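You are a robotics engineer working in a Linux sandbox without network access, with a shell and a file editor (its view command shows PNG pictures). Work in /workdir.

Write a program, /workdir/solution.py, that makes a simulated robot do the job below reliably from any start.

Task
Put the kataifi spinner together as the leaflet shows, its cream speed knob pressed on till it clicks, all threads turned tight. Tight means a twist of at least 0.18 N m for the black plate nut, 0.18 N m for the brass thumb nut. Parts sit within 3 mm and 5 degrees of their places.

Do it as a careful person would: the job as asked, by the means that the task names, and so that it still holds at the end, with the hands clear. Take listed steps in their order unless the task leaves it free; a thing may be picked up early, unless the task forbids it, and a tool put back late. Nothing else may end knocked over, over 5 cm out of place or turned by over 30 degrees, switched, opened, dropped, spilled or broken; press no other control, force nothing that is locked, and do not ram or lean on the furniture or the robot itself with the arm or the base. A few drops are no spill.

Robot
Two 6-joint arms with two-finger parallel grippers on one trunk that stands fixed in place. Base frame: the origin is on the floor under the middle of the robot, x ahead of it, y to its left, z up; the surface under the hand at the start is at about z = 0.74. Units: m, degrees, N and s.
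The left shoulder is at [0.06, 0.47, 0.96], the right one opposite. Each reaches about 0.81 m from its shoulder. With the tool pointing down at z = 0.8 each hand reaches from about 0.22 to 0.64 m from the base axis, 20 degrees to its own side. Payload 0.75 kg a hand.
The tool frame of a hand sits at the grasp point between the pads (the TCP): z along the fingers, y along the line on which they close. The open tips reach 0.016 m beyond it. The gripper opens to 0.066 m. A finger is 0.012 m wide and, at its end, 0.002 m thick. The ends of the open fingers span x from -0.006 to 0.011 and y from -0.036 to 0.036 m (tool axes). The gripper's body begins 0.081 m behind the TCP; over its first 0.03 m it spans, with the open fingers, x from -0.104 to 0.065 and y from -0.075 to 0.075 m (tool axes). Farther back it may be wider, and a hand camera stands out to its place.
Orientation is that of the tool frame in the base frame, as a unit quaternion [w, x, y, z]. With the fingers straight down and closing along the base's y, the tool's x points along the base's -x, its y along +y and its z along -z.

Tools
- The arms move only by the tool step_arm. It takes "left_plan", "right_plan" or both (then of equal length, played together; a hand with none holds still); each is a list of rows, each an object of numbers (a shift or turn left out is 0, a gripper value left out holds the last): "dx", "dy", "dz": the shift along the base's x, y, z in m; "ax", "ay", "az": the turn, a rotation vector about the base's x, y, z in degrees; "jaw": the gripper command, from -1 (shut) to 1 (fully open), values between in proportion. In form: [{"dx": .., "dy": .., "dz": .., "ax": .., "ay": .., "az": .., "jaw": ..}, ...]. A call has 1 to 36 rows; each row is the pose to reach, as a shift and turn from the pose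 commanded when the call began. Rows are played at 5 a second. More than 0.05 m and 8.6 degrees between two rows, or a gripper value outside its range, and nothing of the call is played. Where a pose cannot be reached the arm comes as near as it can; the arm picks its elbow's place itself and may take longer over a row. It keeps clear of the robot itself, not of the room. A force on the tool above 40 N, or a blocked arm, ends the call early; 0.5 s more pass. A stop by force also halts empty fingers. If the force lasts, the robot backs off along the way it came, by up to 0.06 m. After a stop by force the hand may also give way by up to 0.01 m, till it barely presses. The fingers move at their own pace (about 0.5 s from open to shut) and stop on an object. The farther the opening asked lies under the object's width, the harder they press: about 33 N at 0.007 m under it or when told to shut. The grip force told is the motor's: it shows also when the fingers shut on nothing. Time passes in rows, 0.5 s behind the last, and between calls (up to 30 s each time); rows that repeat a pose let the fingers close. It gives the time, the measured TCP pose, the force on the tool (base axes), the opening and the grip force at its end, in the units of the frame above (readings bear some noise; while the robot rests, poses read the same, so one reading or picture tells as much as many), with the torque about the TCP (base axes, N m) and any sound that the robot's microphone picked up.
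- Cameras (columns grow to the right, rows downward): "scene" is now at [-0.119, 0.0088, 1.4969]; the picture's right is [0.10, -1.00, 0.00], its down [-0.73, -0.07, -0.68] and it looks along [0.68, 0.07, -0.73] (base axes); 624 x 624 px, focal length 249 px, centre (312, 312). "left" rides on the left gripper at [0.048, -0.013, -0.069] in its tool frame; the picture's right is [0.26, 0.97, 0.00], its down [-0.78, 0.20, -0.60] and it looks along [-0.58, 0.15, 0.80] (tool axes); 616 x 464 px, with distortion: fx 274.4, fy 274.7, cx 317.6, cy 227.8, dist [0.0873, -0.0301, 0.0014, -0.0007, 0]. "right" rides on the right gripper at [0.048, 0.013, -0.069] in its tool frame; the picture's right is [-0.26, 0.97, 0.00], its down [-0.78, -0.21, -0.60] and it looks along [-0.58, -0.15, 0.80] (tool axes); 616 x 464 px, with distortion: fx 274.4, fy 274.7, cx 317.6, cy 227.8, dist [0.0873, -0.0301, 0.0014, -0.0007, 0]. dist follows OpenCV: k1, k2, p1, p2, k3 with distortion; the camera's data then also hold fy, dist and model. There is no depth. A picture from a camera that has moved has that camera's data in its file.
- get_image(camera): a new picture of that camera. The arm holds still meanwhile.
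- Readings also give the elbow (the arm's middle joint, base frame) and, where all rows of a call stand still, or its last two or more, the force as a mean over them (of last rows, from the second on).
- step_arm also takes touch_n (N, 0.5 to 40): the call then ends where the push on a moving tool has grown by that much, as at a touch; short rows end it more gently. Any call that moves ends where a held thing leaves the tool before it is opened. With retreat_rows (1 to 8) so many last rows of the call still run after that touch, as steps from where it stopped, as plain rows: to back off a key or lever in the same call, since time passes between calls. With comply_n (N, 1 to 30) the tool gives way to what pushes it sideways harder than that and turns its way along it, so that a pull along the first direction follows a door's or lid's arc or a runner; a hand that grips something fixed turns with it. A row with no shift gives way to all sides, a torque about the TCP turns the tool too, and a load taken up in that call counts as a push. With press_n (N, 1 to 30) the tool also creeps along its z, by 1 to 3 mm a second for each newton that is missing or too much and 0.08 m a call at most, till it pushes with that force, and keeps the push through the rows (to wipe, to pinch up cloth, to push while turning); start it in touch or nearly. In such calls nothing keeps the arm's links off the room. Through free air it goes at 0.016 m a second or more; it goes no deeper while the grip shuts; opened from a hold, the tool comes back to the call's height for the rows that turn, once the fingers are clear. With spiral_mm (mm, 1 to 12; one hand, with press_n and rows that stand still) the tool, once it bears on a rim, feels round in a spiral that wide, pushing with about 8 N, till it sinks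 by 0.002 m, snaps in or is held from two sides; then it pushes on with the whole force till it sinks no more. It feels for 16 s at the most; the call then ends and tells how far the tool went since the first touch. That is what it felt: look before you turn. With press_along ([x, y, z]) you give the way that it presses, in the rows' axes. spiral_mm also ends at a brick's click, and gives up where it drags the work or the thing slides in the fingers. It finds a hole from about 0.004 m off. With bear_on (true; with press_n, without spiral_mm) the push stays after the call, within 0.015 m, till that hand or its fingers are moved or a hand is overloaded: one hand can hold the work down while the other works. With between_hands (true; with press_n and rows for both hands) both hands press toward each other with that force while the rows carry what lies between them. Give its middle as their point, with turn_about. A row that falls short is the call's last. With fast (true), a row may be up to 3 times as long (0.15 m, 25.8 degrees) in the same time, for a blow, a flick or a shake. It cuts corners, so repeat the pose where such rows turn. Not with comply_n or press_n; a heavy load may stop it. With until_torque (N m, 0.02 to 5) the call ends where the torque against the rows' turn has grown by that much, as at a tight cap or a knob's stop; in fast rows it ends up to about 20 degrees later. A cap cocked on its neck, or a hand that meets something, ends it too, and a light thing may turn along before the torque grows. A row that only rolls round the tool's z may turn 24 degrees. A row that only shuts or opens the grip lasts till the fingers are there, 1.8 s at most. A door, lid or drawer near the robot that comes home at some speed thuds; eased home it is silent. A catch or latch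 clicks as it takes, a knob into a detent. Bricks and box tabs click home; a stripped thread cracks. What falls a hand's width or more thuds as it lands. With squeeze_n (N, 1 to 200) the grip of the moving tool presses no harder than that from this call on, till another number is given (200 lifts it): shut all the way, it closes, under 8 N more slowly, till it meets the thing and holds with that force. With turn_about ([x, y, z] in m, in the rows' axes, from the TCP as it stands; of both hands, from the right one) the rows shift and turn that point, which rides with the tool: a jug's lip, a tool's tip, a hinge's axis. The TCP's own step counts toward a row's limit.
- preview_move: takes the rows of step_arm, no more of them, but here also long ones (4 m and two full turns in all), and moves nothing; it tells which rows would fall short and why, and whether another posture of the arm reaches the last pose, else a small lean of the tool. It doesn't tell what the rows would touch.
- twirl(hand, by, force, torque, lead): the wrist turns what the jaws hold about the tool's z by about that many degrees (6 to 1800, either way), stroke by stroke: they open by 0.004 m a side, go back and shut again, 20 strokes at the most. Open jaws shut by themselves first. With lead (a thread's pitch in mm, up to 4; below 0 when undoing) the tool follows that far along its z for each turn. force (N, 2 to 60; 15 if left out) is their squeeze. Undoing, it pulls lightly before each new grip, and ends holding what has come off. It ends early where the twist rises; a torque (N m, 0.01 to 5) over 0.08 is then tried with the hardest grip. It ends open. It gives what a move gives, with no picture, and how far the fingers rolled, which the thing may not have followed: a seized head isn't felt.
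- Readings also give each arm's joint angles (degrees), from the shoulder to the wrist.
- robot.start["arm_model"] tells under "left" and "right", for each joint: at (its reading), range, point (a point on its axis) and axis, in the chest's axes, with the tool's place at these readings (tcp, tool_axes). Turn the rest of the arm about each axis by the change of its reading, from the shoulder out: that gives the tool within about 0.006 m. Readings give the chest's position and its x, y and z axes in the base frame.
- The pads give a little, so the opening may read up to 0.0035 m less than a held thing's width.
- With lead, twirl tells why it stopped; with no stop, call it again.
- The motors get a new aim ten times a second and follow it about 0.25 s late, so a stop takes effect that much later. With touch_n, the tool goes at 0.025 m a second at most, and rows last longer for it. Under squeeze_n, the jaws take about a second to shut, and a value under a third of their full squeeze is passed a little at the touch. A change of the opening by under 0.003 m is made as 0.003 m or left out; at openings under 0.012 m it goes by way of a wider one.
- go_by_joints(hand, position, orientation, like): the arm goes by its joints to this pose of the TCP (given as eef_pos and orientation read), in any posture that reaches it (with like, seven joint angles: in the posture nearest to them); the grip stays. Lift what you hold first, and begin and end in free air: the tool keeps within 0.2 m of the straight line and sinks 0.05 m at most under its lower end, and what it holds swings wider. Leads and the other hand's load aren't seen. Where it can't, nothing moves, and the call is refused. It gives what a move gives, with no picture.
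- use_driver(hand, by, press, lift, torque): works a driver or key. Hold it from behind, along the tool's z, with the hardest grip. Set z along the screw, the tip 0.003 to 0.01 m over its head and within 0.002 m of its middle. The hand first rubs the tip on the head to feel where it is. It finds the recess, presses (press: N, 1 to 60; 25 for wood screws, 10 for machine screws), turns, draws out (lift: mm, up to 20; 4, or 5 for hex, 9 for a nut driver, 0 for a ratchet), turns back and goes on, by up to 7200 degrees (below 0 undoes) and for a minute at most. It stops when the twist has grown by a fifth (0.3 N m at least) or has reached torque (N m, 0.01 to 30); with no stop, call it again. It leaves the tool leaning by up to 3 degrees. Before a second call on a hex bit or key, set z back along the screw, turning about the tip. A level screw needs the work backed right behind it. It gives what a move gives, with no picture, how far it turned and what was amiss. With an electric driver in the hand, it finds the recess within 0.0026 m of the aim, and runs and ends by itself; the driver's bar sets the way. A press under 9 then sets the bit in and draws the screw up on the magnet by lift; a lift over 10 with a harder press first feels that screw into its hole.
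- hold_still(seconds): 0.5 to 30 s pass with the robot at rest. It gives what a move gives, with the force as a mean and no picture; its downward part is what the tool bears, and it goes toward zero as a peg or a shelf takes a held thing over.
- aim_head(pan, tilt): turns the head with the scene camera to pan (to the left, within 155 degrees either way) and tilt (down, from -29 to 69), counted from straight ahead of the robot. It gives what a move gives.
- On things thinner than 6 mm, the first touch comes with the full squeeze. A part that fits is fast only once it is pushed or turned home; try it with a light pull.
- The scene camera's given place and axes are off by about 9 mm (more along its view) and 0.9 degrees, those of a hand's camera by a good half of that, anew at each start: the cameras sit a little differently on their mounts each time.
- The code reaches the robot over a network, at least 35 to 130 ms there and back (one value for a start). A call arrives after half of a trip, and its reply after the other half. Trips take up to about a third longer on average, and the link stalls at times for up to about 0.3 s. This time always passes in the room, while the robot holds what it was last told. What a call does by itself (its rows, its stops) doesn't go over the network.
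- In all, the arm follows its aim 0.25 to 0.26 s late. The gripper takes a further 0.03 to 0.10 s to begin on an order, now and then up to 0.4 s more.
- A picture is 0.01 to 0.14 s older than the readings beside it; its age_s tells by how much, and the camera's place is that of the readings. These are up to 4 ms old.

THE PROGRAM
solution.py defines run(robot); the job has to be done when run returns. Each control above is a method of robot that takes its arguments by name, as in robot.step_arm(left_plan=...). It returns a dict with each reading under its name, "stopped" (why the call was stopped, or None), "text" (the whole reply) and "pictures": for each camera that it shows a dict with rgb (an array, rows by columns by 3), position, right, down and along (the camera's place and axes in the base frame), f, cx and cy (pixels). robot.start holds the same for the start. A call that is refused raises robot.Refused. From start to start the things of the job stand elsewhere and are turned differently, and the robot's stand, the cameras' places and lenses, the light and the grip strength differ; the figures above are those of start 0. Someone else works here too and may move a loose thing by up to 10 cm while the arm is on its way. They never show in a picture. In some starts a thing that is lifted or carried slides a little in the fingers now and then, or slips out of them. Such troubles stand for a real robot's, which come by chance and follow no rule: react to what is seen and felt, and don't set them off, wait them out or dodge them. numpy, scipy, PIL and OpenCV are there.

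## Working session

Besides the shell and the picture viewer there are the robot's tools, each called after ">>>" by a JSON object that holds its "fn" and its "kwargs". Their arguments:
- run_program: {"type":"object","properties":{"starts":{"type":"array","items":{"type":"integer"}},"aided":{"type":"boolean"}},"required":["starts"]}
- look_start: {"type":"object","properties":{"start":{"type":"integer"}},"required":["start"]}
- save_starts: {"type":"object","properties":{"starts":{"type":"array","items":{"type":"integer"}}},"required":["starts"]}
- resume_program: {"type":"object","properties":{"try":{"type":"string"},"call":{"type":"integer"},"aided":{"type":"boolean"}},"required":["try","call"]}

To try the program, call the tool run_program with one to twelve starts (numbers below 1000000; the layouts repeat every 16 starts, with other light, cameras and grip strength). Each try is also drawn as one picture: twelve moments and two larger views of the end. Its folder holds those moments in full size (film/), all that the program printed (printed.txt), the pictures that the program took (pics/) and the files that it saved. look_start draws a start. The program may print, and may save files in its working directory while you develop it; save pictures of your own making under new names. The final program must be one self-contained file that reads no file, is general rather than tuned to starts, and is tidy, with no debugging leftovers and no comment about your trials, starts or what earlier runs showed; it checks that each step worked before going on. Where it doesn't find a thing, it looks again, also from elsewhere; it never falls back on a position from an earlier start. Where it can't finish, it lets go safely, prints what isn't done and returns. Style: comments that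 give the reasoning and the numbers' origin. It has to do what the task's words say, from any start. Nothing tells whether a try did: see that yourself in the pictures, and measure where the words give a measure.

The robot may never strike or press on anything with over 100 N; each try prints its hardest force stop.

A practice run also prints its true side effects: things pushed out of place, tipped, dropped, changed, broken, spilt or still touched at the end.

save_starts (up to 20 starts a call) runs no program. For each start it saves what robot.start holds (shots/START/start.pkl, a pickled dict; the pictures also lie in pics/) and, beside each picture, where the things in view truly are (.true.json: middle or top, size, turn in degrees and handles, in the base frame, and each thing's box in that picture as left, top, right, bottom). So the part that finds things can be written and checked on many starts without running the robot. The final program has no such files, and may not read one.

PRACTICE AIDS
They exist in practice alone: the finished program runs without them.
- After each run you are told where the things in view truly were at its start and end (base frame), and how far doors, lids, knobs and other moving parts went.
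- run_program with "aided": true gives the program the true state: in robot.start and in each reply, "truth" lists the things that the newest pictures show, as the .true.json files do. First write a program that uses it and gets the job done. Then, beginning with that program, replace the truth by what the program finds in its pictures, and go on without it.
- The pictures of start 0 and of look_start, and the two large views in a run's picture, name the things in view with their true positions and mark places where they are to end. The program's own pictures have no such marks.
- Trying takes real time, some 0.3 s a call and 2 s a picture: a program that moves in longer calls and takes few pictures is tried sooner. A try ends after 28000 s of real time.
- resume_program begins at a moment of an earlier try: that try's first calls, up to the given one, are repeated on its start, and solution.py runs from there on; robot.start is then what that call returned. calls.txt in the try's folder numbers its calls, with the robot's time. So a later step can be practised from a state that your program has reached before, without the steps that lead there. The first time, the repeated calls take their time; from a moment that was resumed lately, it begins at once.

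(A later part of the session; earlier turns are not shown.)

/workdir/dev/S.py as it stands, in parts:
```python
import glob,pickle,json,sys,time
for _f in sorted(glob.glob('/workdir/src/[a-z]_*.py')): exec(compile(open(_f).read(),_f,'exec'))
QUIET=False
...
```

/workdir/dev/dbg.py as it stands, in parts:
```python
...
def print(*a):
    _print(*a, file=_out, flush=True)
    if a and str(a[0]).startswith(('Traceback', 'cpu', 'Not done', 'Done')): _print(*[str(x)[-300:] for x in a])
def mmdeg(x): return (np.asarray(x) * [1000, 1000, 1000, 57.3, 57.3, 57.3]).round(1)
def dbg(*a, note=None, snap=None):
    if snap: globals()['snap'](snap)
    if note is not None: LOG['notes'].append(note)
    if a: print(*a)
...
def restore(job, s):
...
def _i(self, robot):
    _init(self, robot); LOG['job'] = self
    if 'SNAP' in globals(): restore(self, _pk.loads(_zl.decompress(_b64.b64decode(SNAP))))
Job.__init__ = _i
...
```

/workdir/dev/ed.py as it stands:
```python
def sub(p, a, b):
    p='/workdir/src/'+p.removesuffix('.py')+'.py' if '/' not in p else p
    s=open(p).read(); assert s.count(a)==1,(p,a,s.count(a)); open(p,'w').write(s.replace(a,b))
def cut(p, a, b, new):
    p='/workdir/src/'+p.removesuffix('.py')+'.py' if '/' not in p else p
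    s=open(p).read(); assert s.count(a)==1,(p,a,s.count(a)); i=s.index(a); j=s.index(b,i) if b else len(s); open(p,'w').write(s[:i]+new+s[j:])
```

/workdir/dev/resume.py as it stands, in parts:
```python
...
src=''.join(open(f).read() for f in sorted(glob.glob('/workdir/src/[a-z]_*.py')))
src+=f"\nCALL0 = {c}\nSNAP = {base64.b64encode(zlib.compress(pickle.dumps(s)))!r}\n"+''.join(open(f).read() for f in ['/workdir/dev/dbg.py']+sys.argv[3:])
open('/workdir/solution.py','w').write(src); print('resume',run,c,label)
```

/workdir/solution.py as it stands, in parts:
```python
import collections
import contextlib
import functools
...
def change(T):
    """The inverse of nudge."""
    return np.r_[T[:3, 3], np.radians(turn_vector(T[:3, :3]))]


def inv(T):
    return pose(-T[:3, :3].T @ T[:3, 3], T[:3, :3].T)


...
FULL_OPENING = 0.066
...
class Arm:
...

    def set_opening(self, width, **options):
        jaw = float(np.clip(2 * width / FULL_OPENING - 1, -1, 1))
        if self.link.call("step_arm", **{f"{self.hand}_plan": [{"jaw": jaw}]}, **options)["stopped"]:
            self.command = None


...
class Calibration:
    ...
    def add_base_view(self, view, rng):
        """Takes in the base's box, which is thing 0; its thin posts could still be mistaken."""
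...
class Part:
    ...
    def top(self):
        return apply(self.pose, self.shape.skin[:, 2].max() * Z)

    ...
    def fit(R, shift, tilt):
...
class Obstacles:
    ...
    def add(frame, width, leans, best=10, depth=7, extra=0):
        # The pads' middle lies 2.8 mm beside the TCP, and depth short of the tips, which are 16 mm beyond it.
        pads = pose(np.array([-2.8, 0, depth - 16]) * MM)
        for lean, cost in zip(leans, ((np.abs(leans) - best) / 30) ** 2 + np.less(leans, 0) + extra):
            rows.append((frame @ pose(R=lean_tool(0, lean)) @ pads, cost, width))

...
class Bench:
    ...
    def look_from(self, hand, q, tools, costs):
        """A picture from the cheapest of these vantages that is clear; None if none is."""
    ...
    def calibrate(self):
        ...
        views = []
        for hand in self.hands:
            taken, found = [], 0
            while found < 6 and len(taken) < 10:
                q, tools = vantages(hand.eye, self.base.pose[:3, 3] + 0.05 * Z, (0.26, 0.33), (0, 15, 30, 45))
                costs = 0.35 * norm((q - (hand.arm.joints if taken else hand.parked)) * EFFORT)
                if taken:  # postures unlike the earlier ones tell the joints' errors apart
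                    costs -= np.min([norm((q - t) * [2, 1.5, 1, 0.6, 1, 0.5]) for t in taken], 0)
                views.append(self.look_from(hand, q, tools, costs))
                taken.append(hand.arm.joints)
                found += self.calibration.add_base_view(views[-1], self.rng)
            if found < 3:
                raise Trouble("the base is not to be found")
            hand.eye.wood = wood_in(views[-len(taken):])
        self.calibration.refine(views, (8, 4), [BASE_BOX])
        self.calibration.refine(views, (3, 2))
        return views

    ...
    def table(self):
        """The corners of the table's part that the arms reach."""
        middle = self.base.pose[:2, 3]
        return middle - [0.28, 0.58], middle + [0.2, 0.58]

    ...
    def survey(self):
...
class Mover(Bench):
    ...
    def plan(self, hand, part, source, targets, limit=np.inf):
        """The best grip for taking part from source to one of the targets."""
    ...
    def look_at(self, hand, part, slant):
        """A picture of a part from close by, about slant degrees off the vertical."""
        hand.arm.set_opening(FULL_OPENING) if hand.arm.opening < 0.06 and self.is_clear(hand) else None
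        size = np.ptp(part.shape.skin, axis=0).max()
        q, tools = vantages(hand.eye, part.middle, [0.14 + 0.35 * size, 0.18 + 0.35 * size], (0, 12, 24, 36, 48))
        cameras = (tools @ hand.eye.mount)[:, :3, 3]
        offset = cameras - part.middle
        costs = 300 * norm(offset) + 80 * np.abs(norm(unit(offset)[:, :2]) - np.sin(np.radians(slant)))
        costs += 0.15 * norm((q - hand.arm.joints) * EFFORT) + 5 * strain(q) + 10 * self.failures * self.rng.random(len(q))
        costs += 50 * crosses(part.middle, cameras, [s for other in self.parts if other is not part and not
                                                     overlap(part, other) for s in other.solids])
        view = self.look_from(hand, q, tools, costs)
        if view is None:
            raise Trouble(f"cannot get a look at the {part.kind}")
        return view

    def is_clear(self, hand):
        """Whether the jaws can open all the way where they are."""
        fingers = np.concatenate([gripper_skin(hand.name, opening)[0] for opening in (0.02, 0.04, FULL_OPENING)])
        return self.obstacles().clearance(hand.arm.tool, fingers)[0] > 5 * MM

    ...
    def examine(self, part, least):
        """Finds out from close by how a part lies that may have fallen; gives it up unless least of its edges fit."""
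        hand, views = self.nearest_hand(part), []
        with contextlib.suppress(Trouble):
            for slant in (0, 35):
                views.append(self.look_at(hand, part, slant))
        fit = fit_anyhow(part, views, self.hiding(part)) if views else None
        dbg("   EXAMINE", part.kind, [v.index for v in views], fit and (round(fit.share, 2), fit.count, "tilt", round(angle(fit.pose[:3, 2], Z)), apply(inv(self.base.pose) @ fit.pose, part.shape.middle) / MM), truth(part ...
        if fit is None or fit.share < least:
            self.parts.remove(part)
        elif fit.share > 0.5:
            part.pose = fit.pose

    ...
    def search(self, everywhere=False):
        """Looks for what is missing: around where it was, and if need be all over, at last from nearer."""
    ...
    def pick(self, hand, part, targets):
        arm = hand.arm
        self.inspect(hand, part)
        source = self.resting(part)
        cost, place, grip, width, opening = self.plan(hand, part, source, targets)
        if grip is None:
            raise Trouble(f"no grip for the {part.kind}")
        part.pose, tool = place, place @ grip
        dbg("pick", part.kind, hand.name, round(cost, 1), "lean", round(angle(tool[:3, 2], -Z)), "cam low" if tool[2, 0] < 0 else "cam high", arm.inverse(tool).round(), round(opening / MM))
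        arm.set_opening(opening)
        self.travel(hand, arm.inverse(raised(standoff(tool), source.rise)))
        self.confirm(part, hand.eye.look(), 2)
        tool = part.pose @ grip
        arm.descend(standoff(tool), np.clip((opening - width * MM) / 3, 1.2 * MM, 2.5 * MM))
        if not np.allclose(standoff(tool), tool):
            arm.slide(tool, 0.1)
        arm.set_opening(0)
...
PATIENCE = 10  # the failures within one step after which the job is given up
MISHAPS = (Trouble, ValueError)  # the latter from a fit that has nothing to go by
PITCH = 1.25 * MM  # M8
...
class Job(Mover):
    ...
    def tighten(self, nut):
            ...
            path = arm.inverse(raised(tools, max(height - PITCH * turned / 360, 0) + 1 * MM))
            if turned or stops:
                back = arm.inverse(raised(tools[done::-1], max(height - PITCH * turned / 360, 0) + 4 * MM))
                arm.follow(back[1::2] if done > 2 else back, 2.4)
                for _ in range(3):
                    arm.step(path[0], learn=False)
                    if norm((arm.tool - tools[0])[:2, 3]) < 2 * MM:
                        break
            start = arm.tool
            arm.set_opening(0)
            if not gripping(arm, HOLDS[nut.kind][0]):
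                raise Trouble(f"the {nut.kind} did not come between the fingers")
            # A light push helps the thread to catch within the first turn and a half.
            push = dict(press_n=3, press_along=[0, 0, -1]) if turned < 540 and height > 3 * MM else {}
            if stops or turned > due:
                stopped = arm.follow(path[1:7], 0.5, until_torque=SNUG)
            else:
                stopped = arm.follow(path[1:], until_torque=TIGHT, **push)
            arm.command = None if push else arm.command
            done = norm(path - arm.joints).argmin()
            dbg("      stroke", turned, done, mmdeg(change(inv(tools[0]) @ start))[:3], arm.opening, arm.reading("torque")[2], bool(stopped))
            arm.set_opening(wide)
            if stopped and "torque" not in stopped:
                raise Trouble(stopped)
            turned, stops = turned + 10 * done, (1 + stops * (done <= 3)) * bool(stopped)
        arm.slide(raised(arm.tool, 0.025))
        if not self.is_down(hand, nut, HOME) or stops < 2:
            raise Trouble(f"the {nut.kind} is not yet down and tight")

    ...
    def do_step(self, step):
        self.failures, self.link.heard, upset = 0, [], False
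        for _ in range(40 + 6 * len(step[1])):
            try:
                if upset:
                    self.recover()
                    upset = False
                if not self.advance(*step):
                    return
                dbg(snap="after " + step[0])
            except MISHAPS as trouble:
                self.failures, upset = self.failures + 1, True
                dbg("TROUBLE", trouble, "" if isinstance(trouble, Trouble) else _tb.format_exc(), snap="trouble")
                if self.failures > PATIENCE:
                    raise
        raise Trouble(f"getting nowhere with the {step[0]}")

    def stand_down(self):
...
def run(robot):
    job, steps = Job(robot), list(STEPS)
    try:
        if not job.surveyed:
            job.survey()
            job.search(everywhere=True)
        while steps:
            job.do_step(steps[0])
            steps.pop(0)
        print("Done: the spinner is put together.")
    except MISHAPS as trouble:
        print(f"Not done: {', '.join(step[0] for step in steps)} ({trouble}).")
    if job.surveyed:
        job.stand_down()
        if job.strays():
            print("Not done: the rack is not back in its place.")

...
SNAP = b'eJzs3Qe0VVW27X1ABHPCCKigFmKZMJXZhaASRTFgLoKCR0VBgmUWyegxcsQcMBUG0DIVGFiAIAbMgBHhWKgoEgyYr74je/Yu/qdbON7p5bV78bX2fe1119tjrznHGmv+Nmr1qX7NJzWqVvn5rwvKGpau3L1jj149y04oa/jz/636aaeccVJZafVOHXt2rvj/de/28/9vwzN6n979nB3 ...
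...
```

```bash
cd /workdir; cat src/f_parts.py
```

```text
# ----------------------------------------------------------------------------
# Finding the parts. Pictures are laid over one another as a plan of the table,
# in which a part's colour and outline suggest places; its edges then confirm them.
# ----------------------------------------------------------------------------

CELL = 2.5 * MM
LYING_NOZZLE = pose([-0.024, 0, 0.0022], turn(82 * Y))  # it rests on its tip and its head's rim


def lying(radius, height):
    """The pose of a cylinder on its side."""
    return pose([-height / 2 * MM, 0, radius * MM], turn(90 * Y))


def rolled(kind, tilt):
    """The pose of a long part that is rolled about its length, and just touches the floor."""
    T = spin(tilt * X) @ pose(-SHAPES[kind].middle)
    return raised(T, -apply(T, SHAPES[kind].skin)[:, 2].min())


# For each kind: the colour and the height (mm) of what shows from above, its pose at rest, and
# the turns (degrees) at which that looks different. The first is how it is laid out; the others
# are how it may come to rest after a fall.
RESTS = {
    "rack": [("rack", 38, np.eye(4), range(0, 180, 3))],
    "plate": [("copper", 6, np.eye(4), [0])],
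    "bar": [("steel", 10, np.eye(4), range(0, 180, 3)), ("steel", 36, rolled("bar", 90), range(0, 180, 2))],
    "hopper": [("grey", 18, np.eye(4), range(0, 180, 3)), ("grey", 48, rolled("hopper", 90), range(0, 360, 4)),
               ("grey", 54, rolled("hopper", 180), range(0, 180, 3))],
    "lid": [("teal", 10, np.eye(4), range(0, 180, 4)), ("teal", 20, rolled("lid", 137), range(0, 360, 4)),
            ("teal", 26, rolled("lid", 180), range(0, 180, 4))],
    "hub": [("black", 12, np.eye(4), [0]), ("black", 32, lying(22, 14), range(0, 180, 15))],
    "plate nut": [("black", 13, np.eye(4), [0]), ("black", 22, lying(14.8, 17.7), range(0, 180, 20))],
    "knob": [("cream", 18, np.eye(4), [0]), ("cream", 24, lying(15.7, 20), range(0, 180, 20))],
    "sleeve": [("steel", 62, np.eye(4), [0]), ("steel", 18, lying(11, 62), range(0, 180, 10))],
    "thumb nut": [("brass", 14, np.eye(4), [0]), ("brass", 20, lying(13.3, 23.2), range(0, 180, 20))],
    "nozzle": [("brass", 6, LYING_NOZZLE, range(0, 360, 12))],
}
COUNTS = {"sleeve": 2, "thumb nut": 2, "nozzle": 6}
# The score that a find needs: pale and thin things score low, and much else is as grey as a sleeve.
SURE = {"hopper": 0.22, "nozzle": 0.24, "sleeve": 0.4}


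class Part:
    def __init__(self, kind, T):
        self.kind, self.pose = kind, T
        self.berth = None  # where it was put
        self.fast = False  # whether it is seen home, and tight if it has to be

    @property
    def fallen(self):
        """Whether it has to be set upright before it can be fitted."""
        return self.kind != "nozzle" and self.pose[2, 2] < 0.8

    @property
    def shape(self):
        return FALLEN_SHAPES[self.kind] if self.kind in LONG and self.fallen else SHAPES[self.kind]

    @property
    def fitted(self):
        return self.berth is not None and self.berth.seat is not None

    @property
    def middle(self):
        return apply(self.pose, self.shape.middle)

    @property
    def top(self):
        return apply(self.pose, self.shape.skin[:, 2].max() * Z)

    @property
    def solids(self):
        return placed(self.shape.solids, self.pose)


def resting_spread(part, shift, rotation):
    """A part's covariance from deviations along and about the room's axes."""
    carry = carry_over(inv(part.pose) @ pose(part.middle))
    return carry @ spread_of(shift, rotation) @ carry.T


def levelled(T, rest):
    """The pose rest, shifted and turned on its level surface so as to come nearest to T."""
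    return pose([*T[:2, 3], rest[2, 3]], turn(yaw_of(T @ inv(rest)) * Z) @ rest[:3, :3])


def sharpness(view, points, camera=None):
    """How well a view, or one like it from this camera, shows the points from above."""
    camera = view.camera if camera is None else camera
    U = apply(inv(camera), points)
    steepness = np.maximum(camera[2, 3] - points[..., 2], 0) / norm(U)
    return steepness**4 / norm(U) ** 2 * view.free(view.pixels(U)) * (norm(U[..., :2]) < 1.5 * U[..., 2])


def plan_view(views, colour, xs, ys, z):
    """How like this colour each cell at height z is, and whether any view shows it."""
    cells = np.stack(np.meshgrid(xs, ys, [z], indexing="ij"), -1)[:, :, 0]
    total, weights = np.zeros((2, len(xs), len(ys)), np.float32)
    for view in views:
        weight, pixels = sharpness(view, cells), view.pixels(apply(inv(view.camera), cells))
        total += weight * view.likeness(colour, view.sample(view.image, pixels))
        weights += weight
    return total / (weights + 1e-6), (weights > 0.2).astype(np.float32)


def colour_at(views, colour, point, half):
    """How like this colour a level square around point is."""
    xs, ys = (c + np.linspace(-half, half, 7) for c in point[:2])
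    return plan_view(views, colour, xs, ys, point[2])[0].mean()


def square_turn(part, view):
    """The turn of a part's square hole: the direction that most of the edges there share."""
    u = np.stack(np.meshgrid(*[np.linspace(-9, 9, 61) * MM] * 2, [0]), -1)[:, :, 0]
    patch = view.sample(view.image, view.pixels(apply(inv(view.camera), u + part.top))).sum(-1)
    slope = np.gradient(patch, axis=1) + 1j * np.gradient(patch, axis=0)
    return np.degrees(np.angle((slope**4 / (np.abs(slope) ** 2 + 1e-6))[norm(u) < 9 * MM].sum())) / 4


def suggestions(kind, views, low, high, floor, fallen):
    """Where a part of this kind may rest on a surface at height floor, with a score each."""
    xs, ys = (np.arange(a, b, CELL) for a, b in zip(low, high))
    found = []
    for colour, level, rest, yaws in RESTS[kind][:None if fallen else 1]:
        likeness, seen = plan_view(views, colour, xs, ys, floor + level * MM)
        n = int(norm(apply(rest, SHAPES[kind].skin)[:, :2]).max() / CELL) + 5
        below = np.stack(np.meshgrid(*[np.arange(-n, n + 1) * CELL] * 2, [-0.01], indexing="ij"), -1)
        outline = crosses(50 * Z, below.reshape(-1, 3), placed(SHAPES[kind].solids, rest))
        outline = outline.reshape(2 * n + 1, -1).astype(np.float32)
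        best, best_yaw = np.zeros((2, *seen.shape))
        # What is out of sight counts for a third, so that a part can be half hidden.
        likeness = likeness * seen + 0.33 * (1 - seen)
        for yaw in yaws:
            inside = cv2.warpAffine(outline, cv2.getRotationMatrix2D((n, n), yaw, 1), outline.shape)
            around = cv2.dilate(inside, cv2.getStructuringElement(cv2.MORPH_ELLIPSE, (7, 7))) - inside
            score = cv2.filter2D(likeness, -1, inside / inside.sum() - around / around.sum())
            best_yaw, best = np.where(score > best, yaw, best_yaw), np.maximum(score, best)
        cells = np.stack(np.meshgrid(xs, ys, indexing="ij"), -1)
        for _ in range(COUNTS.get(kind, 1) + 8):
            i, j = np.unravel_index(best.argmax(), best.shape)
            if best[i, j] > 0.25:
                found.append((best[i, j], Part(kind, flat(xs[i], ys[j], floor, best_yaw[i, j]) @ rest)))
            along, across = np.moveaxis(np.abs((cells - cells[i, j]) @ turn(best_yaw[i, j] * Z)[:2, :2]), -1, 0)
            best[(along < max(0.8 * n * CELL, 0.02)) & (across < 0.02)] = 0
    return found


def fit_part(part, views, hiding, shift=4, rotation=5, least=0.1):
    """Fits a resting part to the views that show it best; None if none is worth least."""
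    def worth(view):
        points = apply(part.pose, part.shape.edges[::3, :3])
        U = apply(inv(view.camera), points + 0.002 * Z)
        shown = view.free(view.pixels(U)) & (U[:, 2] > 0.02) & ~crosses(view.camera[:3, 3], points, hiding, 2 * MM)
        ray = view.camera[:3, 3] - part.middle
        return shown.mean() ** 2 * ray[2] / norm(ray) ** 2

    ranked = sorted(((worth(view), view) for view in views), key=lambda pair: -pair[0])[:3]
    views = [view for value, view in ranked if value > max(0.35 * ranked[0][0], least)]
    if not views:
        return None
    pixel = norm(views[0].camera[:3, 3] - part.middle) / views[0].K[0, 0]
    reach = np.clip(2 * shift * MM / pixel, 4, 30)
    reaches = np.geomspace(reach, 2, 3 + int(reach / 6)).round()
    spread = resting_spread(part, [shift, shift, 0.8], [0.3, 0.3, rotation])
    return Fit(part.pose, spread, [(part.shape, view, view.camera, hiding) for view in views], reaches)


def fit_anyhow(part, views, hiding):
    """Fits a part that may lie any way up, or lean on something, to views from close by."""
    kind, middle = part.kind, part.shape.middle
    floor = apply(part.pose, part.shape.skin)[:, 2].min()

    def fit(R, shift, tilt):
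        T = pose(part.middle, R) @ pose(-middle)
        trial = Part(kind, raised(T, floor - apply(T, part.shape.skin)[:, 2].min()))
        sightings = [(trial.shape, view, view.camera, hiding) for view in views]
        spread = resting_spread(trial, [6, 6, shift], [tilt, tilt, 10])
        found = Fit(trial.pose, spread, sightings, (24, 14, 8, 5, 3, 2))
        if kind in LONG and found.share > 0.3:
            found = best_fit(lengthwise(found.pose)[::2], spread, sightings, (8, 5, 3, 2))
        return found

    if kind in LONG:
        rolls = {"bar": (0, 90, -90), "hopper": (0, 90, -90, 180), "lid": (0, 137, -137, 180)}[kind]
        heading = turn(yaw_of(part.pose) * Z)
        rests = [heading @ turn(roll * X) for roll in rolls]
        leans = [heading @ turn(pitch * Y) @ turn(roll * X) for pitch in (0, -6, 6, -15, 15) for roll in rolls + (-30, 30, -60, 60)]
    else:
        rests = [turn(yaw * Z) @ rest[:3, :3] for _, _, rest, yaws in RESTS[kind] for yaw in range(0, 360, 20)[:len(yaws) ** 2]]
        tilts = {"plate": (8, 22), "nozzle": (35, 60, 110)}.get(kind, (25, 60))
        leans = [turn(yaw * Z) @ turn(tilt * Y) for tilt in tilts for yaw in range(0, 360, 30)]
    best = max((fit(R, 2, 0.3) for R in rests), key=lambda found: found.worth)
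    for other in (fit(R, 8, 10) for R in leans if best.share < 0.8):
        # Two views disagree by a millimetre, which a free fit makes up for by tilting a small part.
        tilted = kind in LONG + ("plate",) or min(abs(angle(other.pose[:3, 2], Z) - angle(R[:, 2], Z)) for R in rests) > 12
        if tilted and other.worth > best.worth + CHANCE and apply(other.pose, part.shape.skin)[:, 2].min() > TABLE - 3 * MM:
            best = other
    return best


def shows_bore(cap, view):
    """Whether a cap nut or the knob stands on its head: its dark bore then shows on top."""
    top = cap.middle + cap.shape.middle
    bore, ring = (np.median(view.sample(view.image, view.pixels(apply(inv(view.camera), top + r * MM * circle(16)))).sum(-1))
                  for r in (1.5, 6.5))
    dbg("   bore", cap.kind, round(bore), round(ring))
    return bore < 0.6 * ring


def overlap(a, b):
    """Whether two parts would have to share their room."""
    if a.kind == b.kind and norm(a.middle - b.middle) < 7 * MM:
        return True
    return any(((apply(p.pose, np.r_[p.shape.skin, [p.shape.middle]]) @ N.T - d).max(1) < -2 * MM).any()
               for p, q in ((a, b), (b, a)) for N, d in q.solids)


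def find_parts(kind, count, views, known, low, high, floor=TABLE, fallen=True):
    """Up to count parts of a kind that the views show, other than the known ones."""
    hiding = [solid for part in known for solid in part.solids]
    scored = []
    for score, part in suggestions(kind, views, low, high, floor, fallen):
        if any(overlap(part, other) for other in known):
            continue
        trials = [part]
        if kind == "nozzle":  # its two ends are alike in the coarse plan
            trials.append(Part(kind, pose(part.middle) @ spin(180 * Z) @ pose(-part.middle) @ part.pose))
        fits = [fit for fit in (fit_part(trial, views, hiding, 8 if kind == "hopper" else 4) for trial in trials) if fit]
        if fits:
            fit = max(fits, key=lambda f: f.share)
            part.pose, part.score = fit.pose, (score, fit.share)
            scored.append((score * fit.share, part))
    found = []
    for score, part in sorted(scored, key=lambda pair: -pair[0]):
        if score > SURE.get(kind, 0.3) and len(found) < count and not any(overlap(part, other) for other in found):
            found.append(part)
    return found
```

```bash
cd /workdir/dev; cat > e_tmp.py <<'EOF'
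from ed import *
sub('f_parts','part.pose, part.score = fit.pose, (score, fit.share)','part.pose = fit.pose')
sub('j_job','''            start = arm.tool
''','')
sub('j_job','mmdeg(change(inv(tools[0]) @ start))[:3], ','')
sub('i_job','cost, place, grip, width, opening = self.plan(hand, part, source, targets)','_, place, grip, width, opening = self.plan(hand, part, source, targets)')
sub('i_job','dbg("pick", part.kind, hand.name, round(cost, 1),','dbg("pick", part.kind, hand.name, round(_, 1),')
sub('i_job','''        hand.arm.set_opening(FULL_OPENING) if hand.arm.opening < 0.06 and self.is_clear(hand) else None
''','''        if hand.arm.opening < 0.06 and self.is_clear(hand):  # open fingers hide less
            hand.arm.set_opening(FULL_OPENING)
''')
sub('j_job','''        if not job.surveyed:
            job.survey()
            job.search(everywhere=True)
''','''        job.survey()
        job.search(everywhere=True)
''')
sub('j_job','''MISHAPS = (Trouble, ValueError)  # the latter from a fit that has nothing to go by''','''MISHAPS = (Trouble, ValueError, IndexError)  # the last two from a fit or a choice that has nothing to go by''')
sub('j_job','''                if self.failures > PATIENCE:
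                    raise
''','''                if self.failures > PATIENCE:
                    raise
                print(f"Trying again: {trouble}.")
''')
sub('h_job','''                views.append(self.look_from(hand, q, tools, costs))
                taken.append(hand.arm.joints)
                found += self.calibration.add_base_view(views[-1], self.rng)
''','''                view = self.look_from(hand, q, tools, costs)
                if view is None:
                    break
                views.append(view)
                taken.append(hand.arm.joints)
                found += self.calibration.add_base_view(view, self.rng)
''')
sub('b_arm','''    def set_opening(self, width, **options):''','''    def set_opening(self, width):''')
sub('b_arm','''[{"jaw": jaw}]}, **options)["stopped"]''','''[{"jaw": jaw}]})["stopped"]''')
sub('a_math','''import collections
''','''"""Puts the kataifi spinner together, in the order of its leaflet.

The arms are soft and lie degrees off their readings, so the program first calibrates them
and their cameras on the spinner's base, and maps the table. Each part is then looked at
from close by, gripped, measured in the hand, lowered on its seat by feel and seen to be
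home; the nuts are turned to a torque, and the knob is pressed until it clicks. What has
been moved, has slipped or has fallen over is searched for and taken anew.
"""

import collections
''')
sub('/workdir/dev/dbg.py',"    if 'SNAP' in globals(): restore(self, _pk.loads(_zl.decompress(_b64.b64decode(SNAP))))","    if 'SNAP' in globals(): restore(self, _pk.loads(_zl.decompress(_b64.b64decode(SNAP)))); self.survey = lambda: None; self.search = lambda **k: vars(self).pop('search')")
EOF
grep -n "set_opening(.*=" ../src/*.py *.py | head; python e_tmp.py; rm e_tmp.py
cat > final.py <<'EOF'
"""builds the final solution.py (no dbg lines) and checks names"""
import glob,re,ast,builtins,sys,symtable
src=''.join(open(f).read() for f in sorted(glob.glob('/workdir/src/[a-z]_*.py')))
src=''.join(l for l in src.splitlines(True) if not l.lstrip().startswith('dbg('))
src=re.sub(r'\n+(# -{76}\n# )',lambda m:'\n\n\n'+m.group(1),src)
assert 'dbg' not in src
out=sys.argv[1] if len(sys.argv)>1 else '/workdir/solution.py'
open(out,'w').write(src)
tree=ast.parse(src); top=symtable.symtable(src,'s','exec')
defined={s.get_name() for s in top.get_symbols() if s.is_assigned() or s.is_imported() or s.is_namespace()}
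used=set()
def walk(t):
    for s in t.get_symbols():
        if s.is_global() and s.is_referenced():
            used.add(s.get_name())
            if s.get_name() not in defined and not hasattr(builtins,s.get_name()): print('UNDEFINED',s.get_name(),t.get_name())
    for c in t.get_children(): walk(c)
walk(top); print('unused globals',defined-used)
for f in ast.walk(tree):
    if isinstance(f,ast.FunctionDef):
        st={n.id for n in ast.walk(f) if isinstance(n,ast.Name) and isinstance(n.ctx,ast.Store)}|{a.arg for a in f.args.args}
        ld={n.id for n in ast.walk(f) if isinstance(n,ast.Name) and isinstance(n.ctx,ast.Load)}
        if st-ld-{'_','self'}: print('unused in',f.name,st-ld-{'_','self'})
attrs={n.attr for n in ast.walk(tree) if isinstance(n,ast.Attribute) and isinstance(n.ctx,ast.Load)}
for c in ast.walk(tree):
    if isinstance(c,ast.ClassDef):
        for f in c.body:
            if isinstance(f,ast.FunctionDef) and f.name not in attrs and f.name!='__init__': print('unused method',f.name)
print('unread attrs',{n.attr for n in ast.walk(tree) if isinstance(n,ast.Attribute) and isinstance(n.ctx,ast.Store)}-attrs)
L=src.splitlines(); print(len(L),'lines; >120:',sum(len(l)>120 for l in L),'max',max(map(len,L)))
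EOF
python final.py /tmp/final.py; awk 'length>120{print length": "FNR": "$0}' /tmp/final.py
```

```text
UNDEFINED self top
unused globals {'run', 'wrap'}
unused in carry {'cost'}
unused in by_the_shank {'seats'}
unread attrs set()
2651 lines; >120: 39 max 137
122: 751:         i = i[~crosses(np.zeros(3), U[i], placed(shape.solids, T), depth) & ~crosses(np.zeros(3), U[i], hiding, 0.8 * MM)]
127: 895:         s.line(at(8.24, 3.61, 13.2), at(17.13, 21.83, -30), unit(np.array([0, side, 0.42])), unit(np.array([1, 0, 0.2])), n=22)
132: 1209:         leans = [heading @ turn(pitch * Y) @ turn(roll * X) for pitch in (0, -6, 6, -15, 15) for roll in rolls + (-30, 30, -60, 60)]
128: 1211:         rests = [turn(yaw * Z) @ rest[:3, :3] for _, _, rest, yaws in RESTS[kind] for yaw in range(0, 360, 20)[:len(yaws) ** 2]]
123: 1217:         tilted = kind in LONG + ("plate",) or min(abs(angle(other.pose[:3, 2], Z) - angle(R[:, 2], Z)) for R in rests) > 12
124: 1218:         if tilted and other.worth > best.worth + CHANCE and apply(other.pose, part.shape.skin)[:, 2].min() > TABLE - 3 * MM:
125: 1226:     bore, ring = (np.median(view.sample(view.image, view.pixels(apply(inv(view.camera), top + r * MM * circle(16)))).sum(-1))
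121: 1249:         fits = [fit for fit in (fit_part(trial, views, hiding, 8 if kind == "hopper" else 4) for trial in trials) if fit]
130: 1562: RACK_RIM = [(x, y) for x in range(-114, 115, 3) for y in (-28.5, 28.5)] + [(x, y) for x in (-120, 120) for y in range(-24, 25, 3)]
123: 1690:                 gains = np.array([(sharpness(pattern, near, tool @ hand.eye.mount) > 1.1 * sharp).sum() for tool in tools])
121: 1693:                 view = self.look_from(hand, q, tools, 0.001 * norm((q - hand.arm.joints) * EFFORT) - gains / gains.max())
130: 1805:             return wood[(outside > 0) & (outside < 0.015) & (behind < 0.04)].mean() - wood[(outside < 0) & (behind < 0.04)].mean()
122: 1827:         index = ((points @ poses[:, :3, :3].transpose(0, 2, 1) + poses[:, None, :3, 3] - self.cells[0, 0]) / 0.01).round()
127: 1897:         return Plan(cost) if k is None else Plan(cost, pick.places[places[0]], poses[k], widths[k], pick.opening[places[0], k])
123: 1908:         costs += 0.15 * norm((q - hand.arm.joints) * EFFORT) + 5 * strain(q) + 10 * self.failures * self.rng.random(len(q))
122: 1948:         """A part that leans on something fits no pose of rest, so unexplained patches of its colour get a closer look."""
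130: 1952:             hunches = [(score - min((norm(part.middle[:2] - p) for p in self.lost), default=0), part) for floor in (0, 0.02, 0.05)
125: 1992:         guesses = [pose([x, y, 0]) @ part.pose for x in np.linspace(-0.014, 0.014, 5) for y in np.linspace(-0.014, 0.014, 5)]
131: 1996:         if fit.share < 0.55 or fit.count < 12 or any(overlap(part, other) for other in self.loose(part.kind) if other is not part):
130: 2133:             details = resting_spread(part, [0.6, 0.6, 4], 1.5), [(part.shape, view, view.camera, self.hiding(part))], (8, 5, 3, 2)
127: 2207:         yaws = yaw_of(part.pose) + np.array([90, 270]) if part.kind in LONG else yaw_of(self.base.pose) + np.arange(0, 360, 45)
126: 2214:             worth = 2 * wall.clearance(poses, skin, NEAR + 5 * MM, False) + others.clearance(poses, skin, NEAR, False).clip(0)
123: 2220:         """A hand and the pose in which its shut fingers stand behind a part to push it by shift; None if there is none."""
125: 2233:             gaps = np.minimum(others.clearance(some, tips, 0.004, False), own.clearance(some, tips, 0.004, False) + 1.5 * MM)
122: 2299:     return min(Obstacles([(p.shape, p.pose)]).clearance(q.pose, q.shape.skin, 0.2, False)[0] for p, q in ((a, b), (b, a)))
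131: 2310:         piers = [part for part in self.parts if part.kind in ("base", "rack") or (part.kind == "nozzle" and part.pose[2, 2] > 0.7)]
121: 2329:                 return np.concatenate([spots[np.argsort(norm(spots[:, :2, 3] - place))[:len(yaws)]] for place in places])
132: 2360:         return [berth for berth in berths if others.clearance(raised(berth.pose, 6 * MM), part.shape.skin, table=False)[0] > 4 * MM]
128: 2377:                 rest = EXTRA_MOVE + min(self.plan(hand, part, stand, seats, best.cost - EXTRA_MOVE).cost for hand in self.hands)
137: 2385:         if any(part.middle[2] > other.top[2] - 0.012 and distance(part, other) < 3 * MM for part in self.parts[1:] if part is not other):
123: 2387:         wanted = Obstacles([(part.shape, pose(k * self.off_the_wall(part)) @ part.pose) for part in parts for k in (0, 1)])
124: 2397:                 berths = [stand for stand in self.stands(other) if other.kind != "rack" and stand.pose[2, 3] < TABLE + 0.04]
121: 2398:             berths = [berth for berth in berths if wanted.clearance(berth.pose, other.shape.skin, 0.2, False)[0] > least]
129: 2407:         for other in sorted(others, key=lambda other: min([1] + [distance(part, other) for part in parts if part is not other])):
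129: 2408:             near = [part for part in parts if part is not other and distance(part, other) < NEAR * min(1 + self.failures / 2, 3)]
126: 2451:             self.shove(max(lying, key=lambda part: norm(self.off_the_wall(part)) + 0.002 * self.failures * self.rng.random()))
126: 2464:             good[good] = (around.clearance(clear, body, 0.01) > 6 * MM) & (around.clearance(clear, fingers, 0.005) > 1.5 * MM)
123: 2516:         tools = np.array([pose(R=lean_tool(azimuth, lean)) for lean in range(-40, 41, 5) for azimuth in range(0, 360, 15)])
130: 2522:         costs = np.array([costs + strain(hand.arm.inverse(np.array([raised(tools, 0.03), tools]))).max(0) for hand in self.hands])
```

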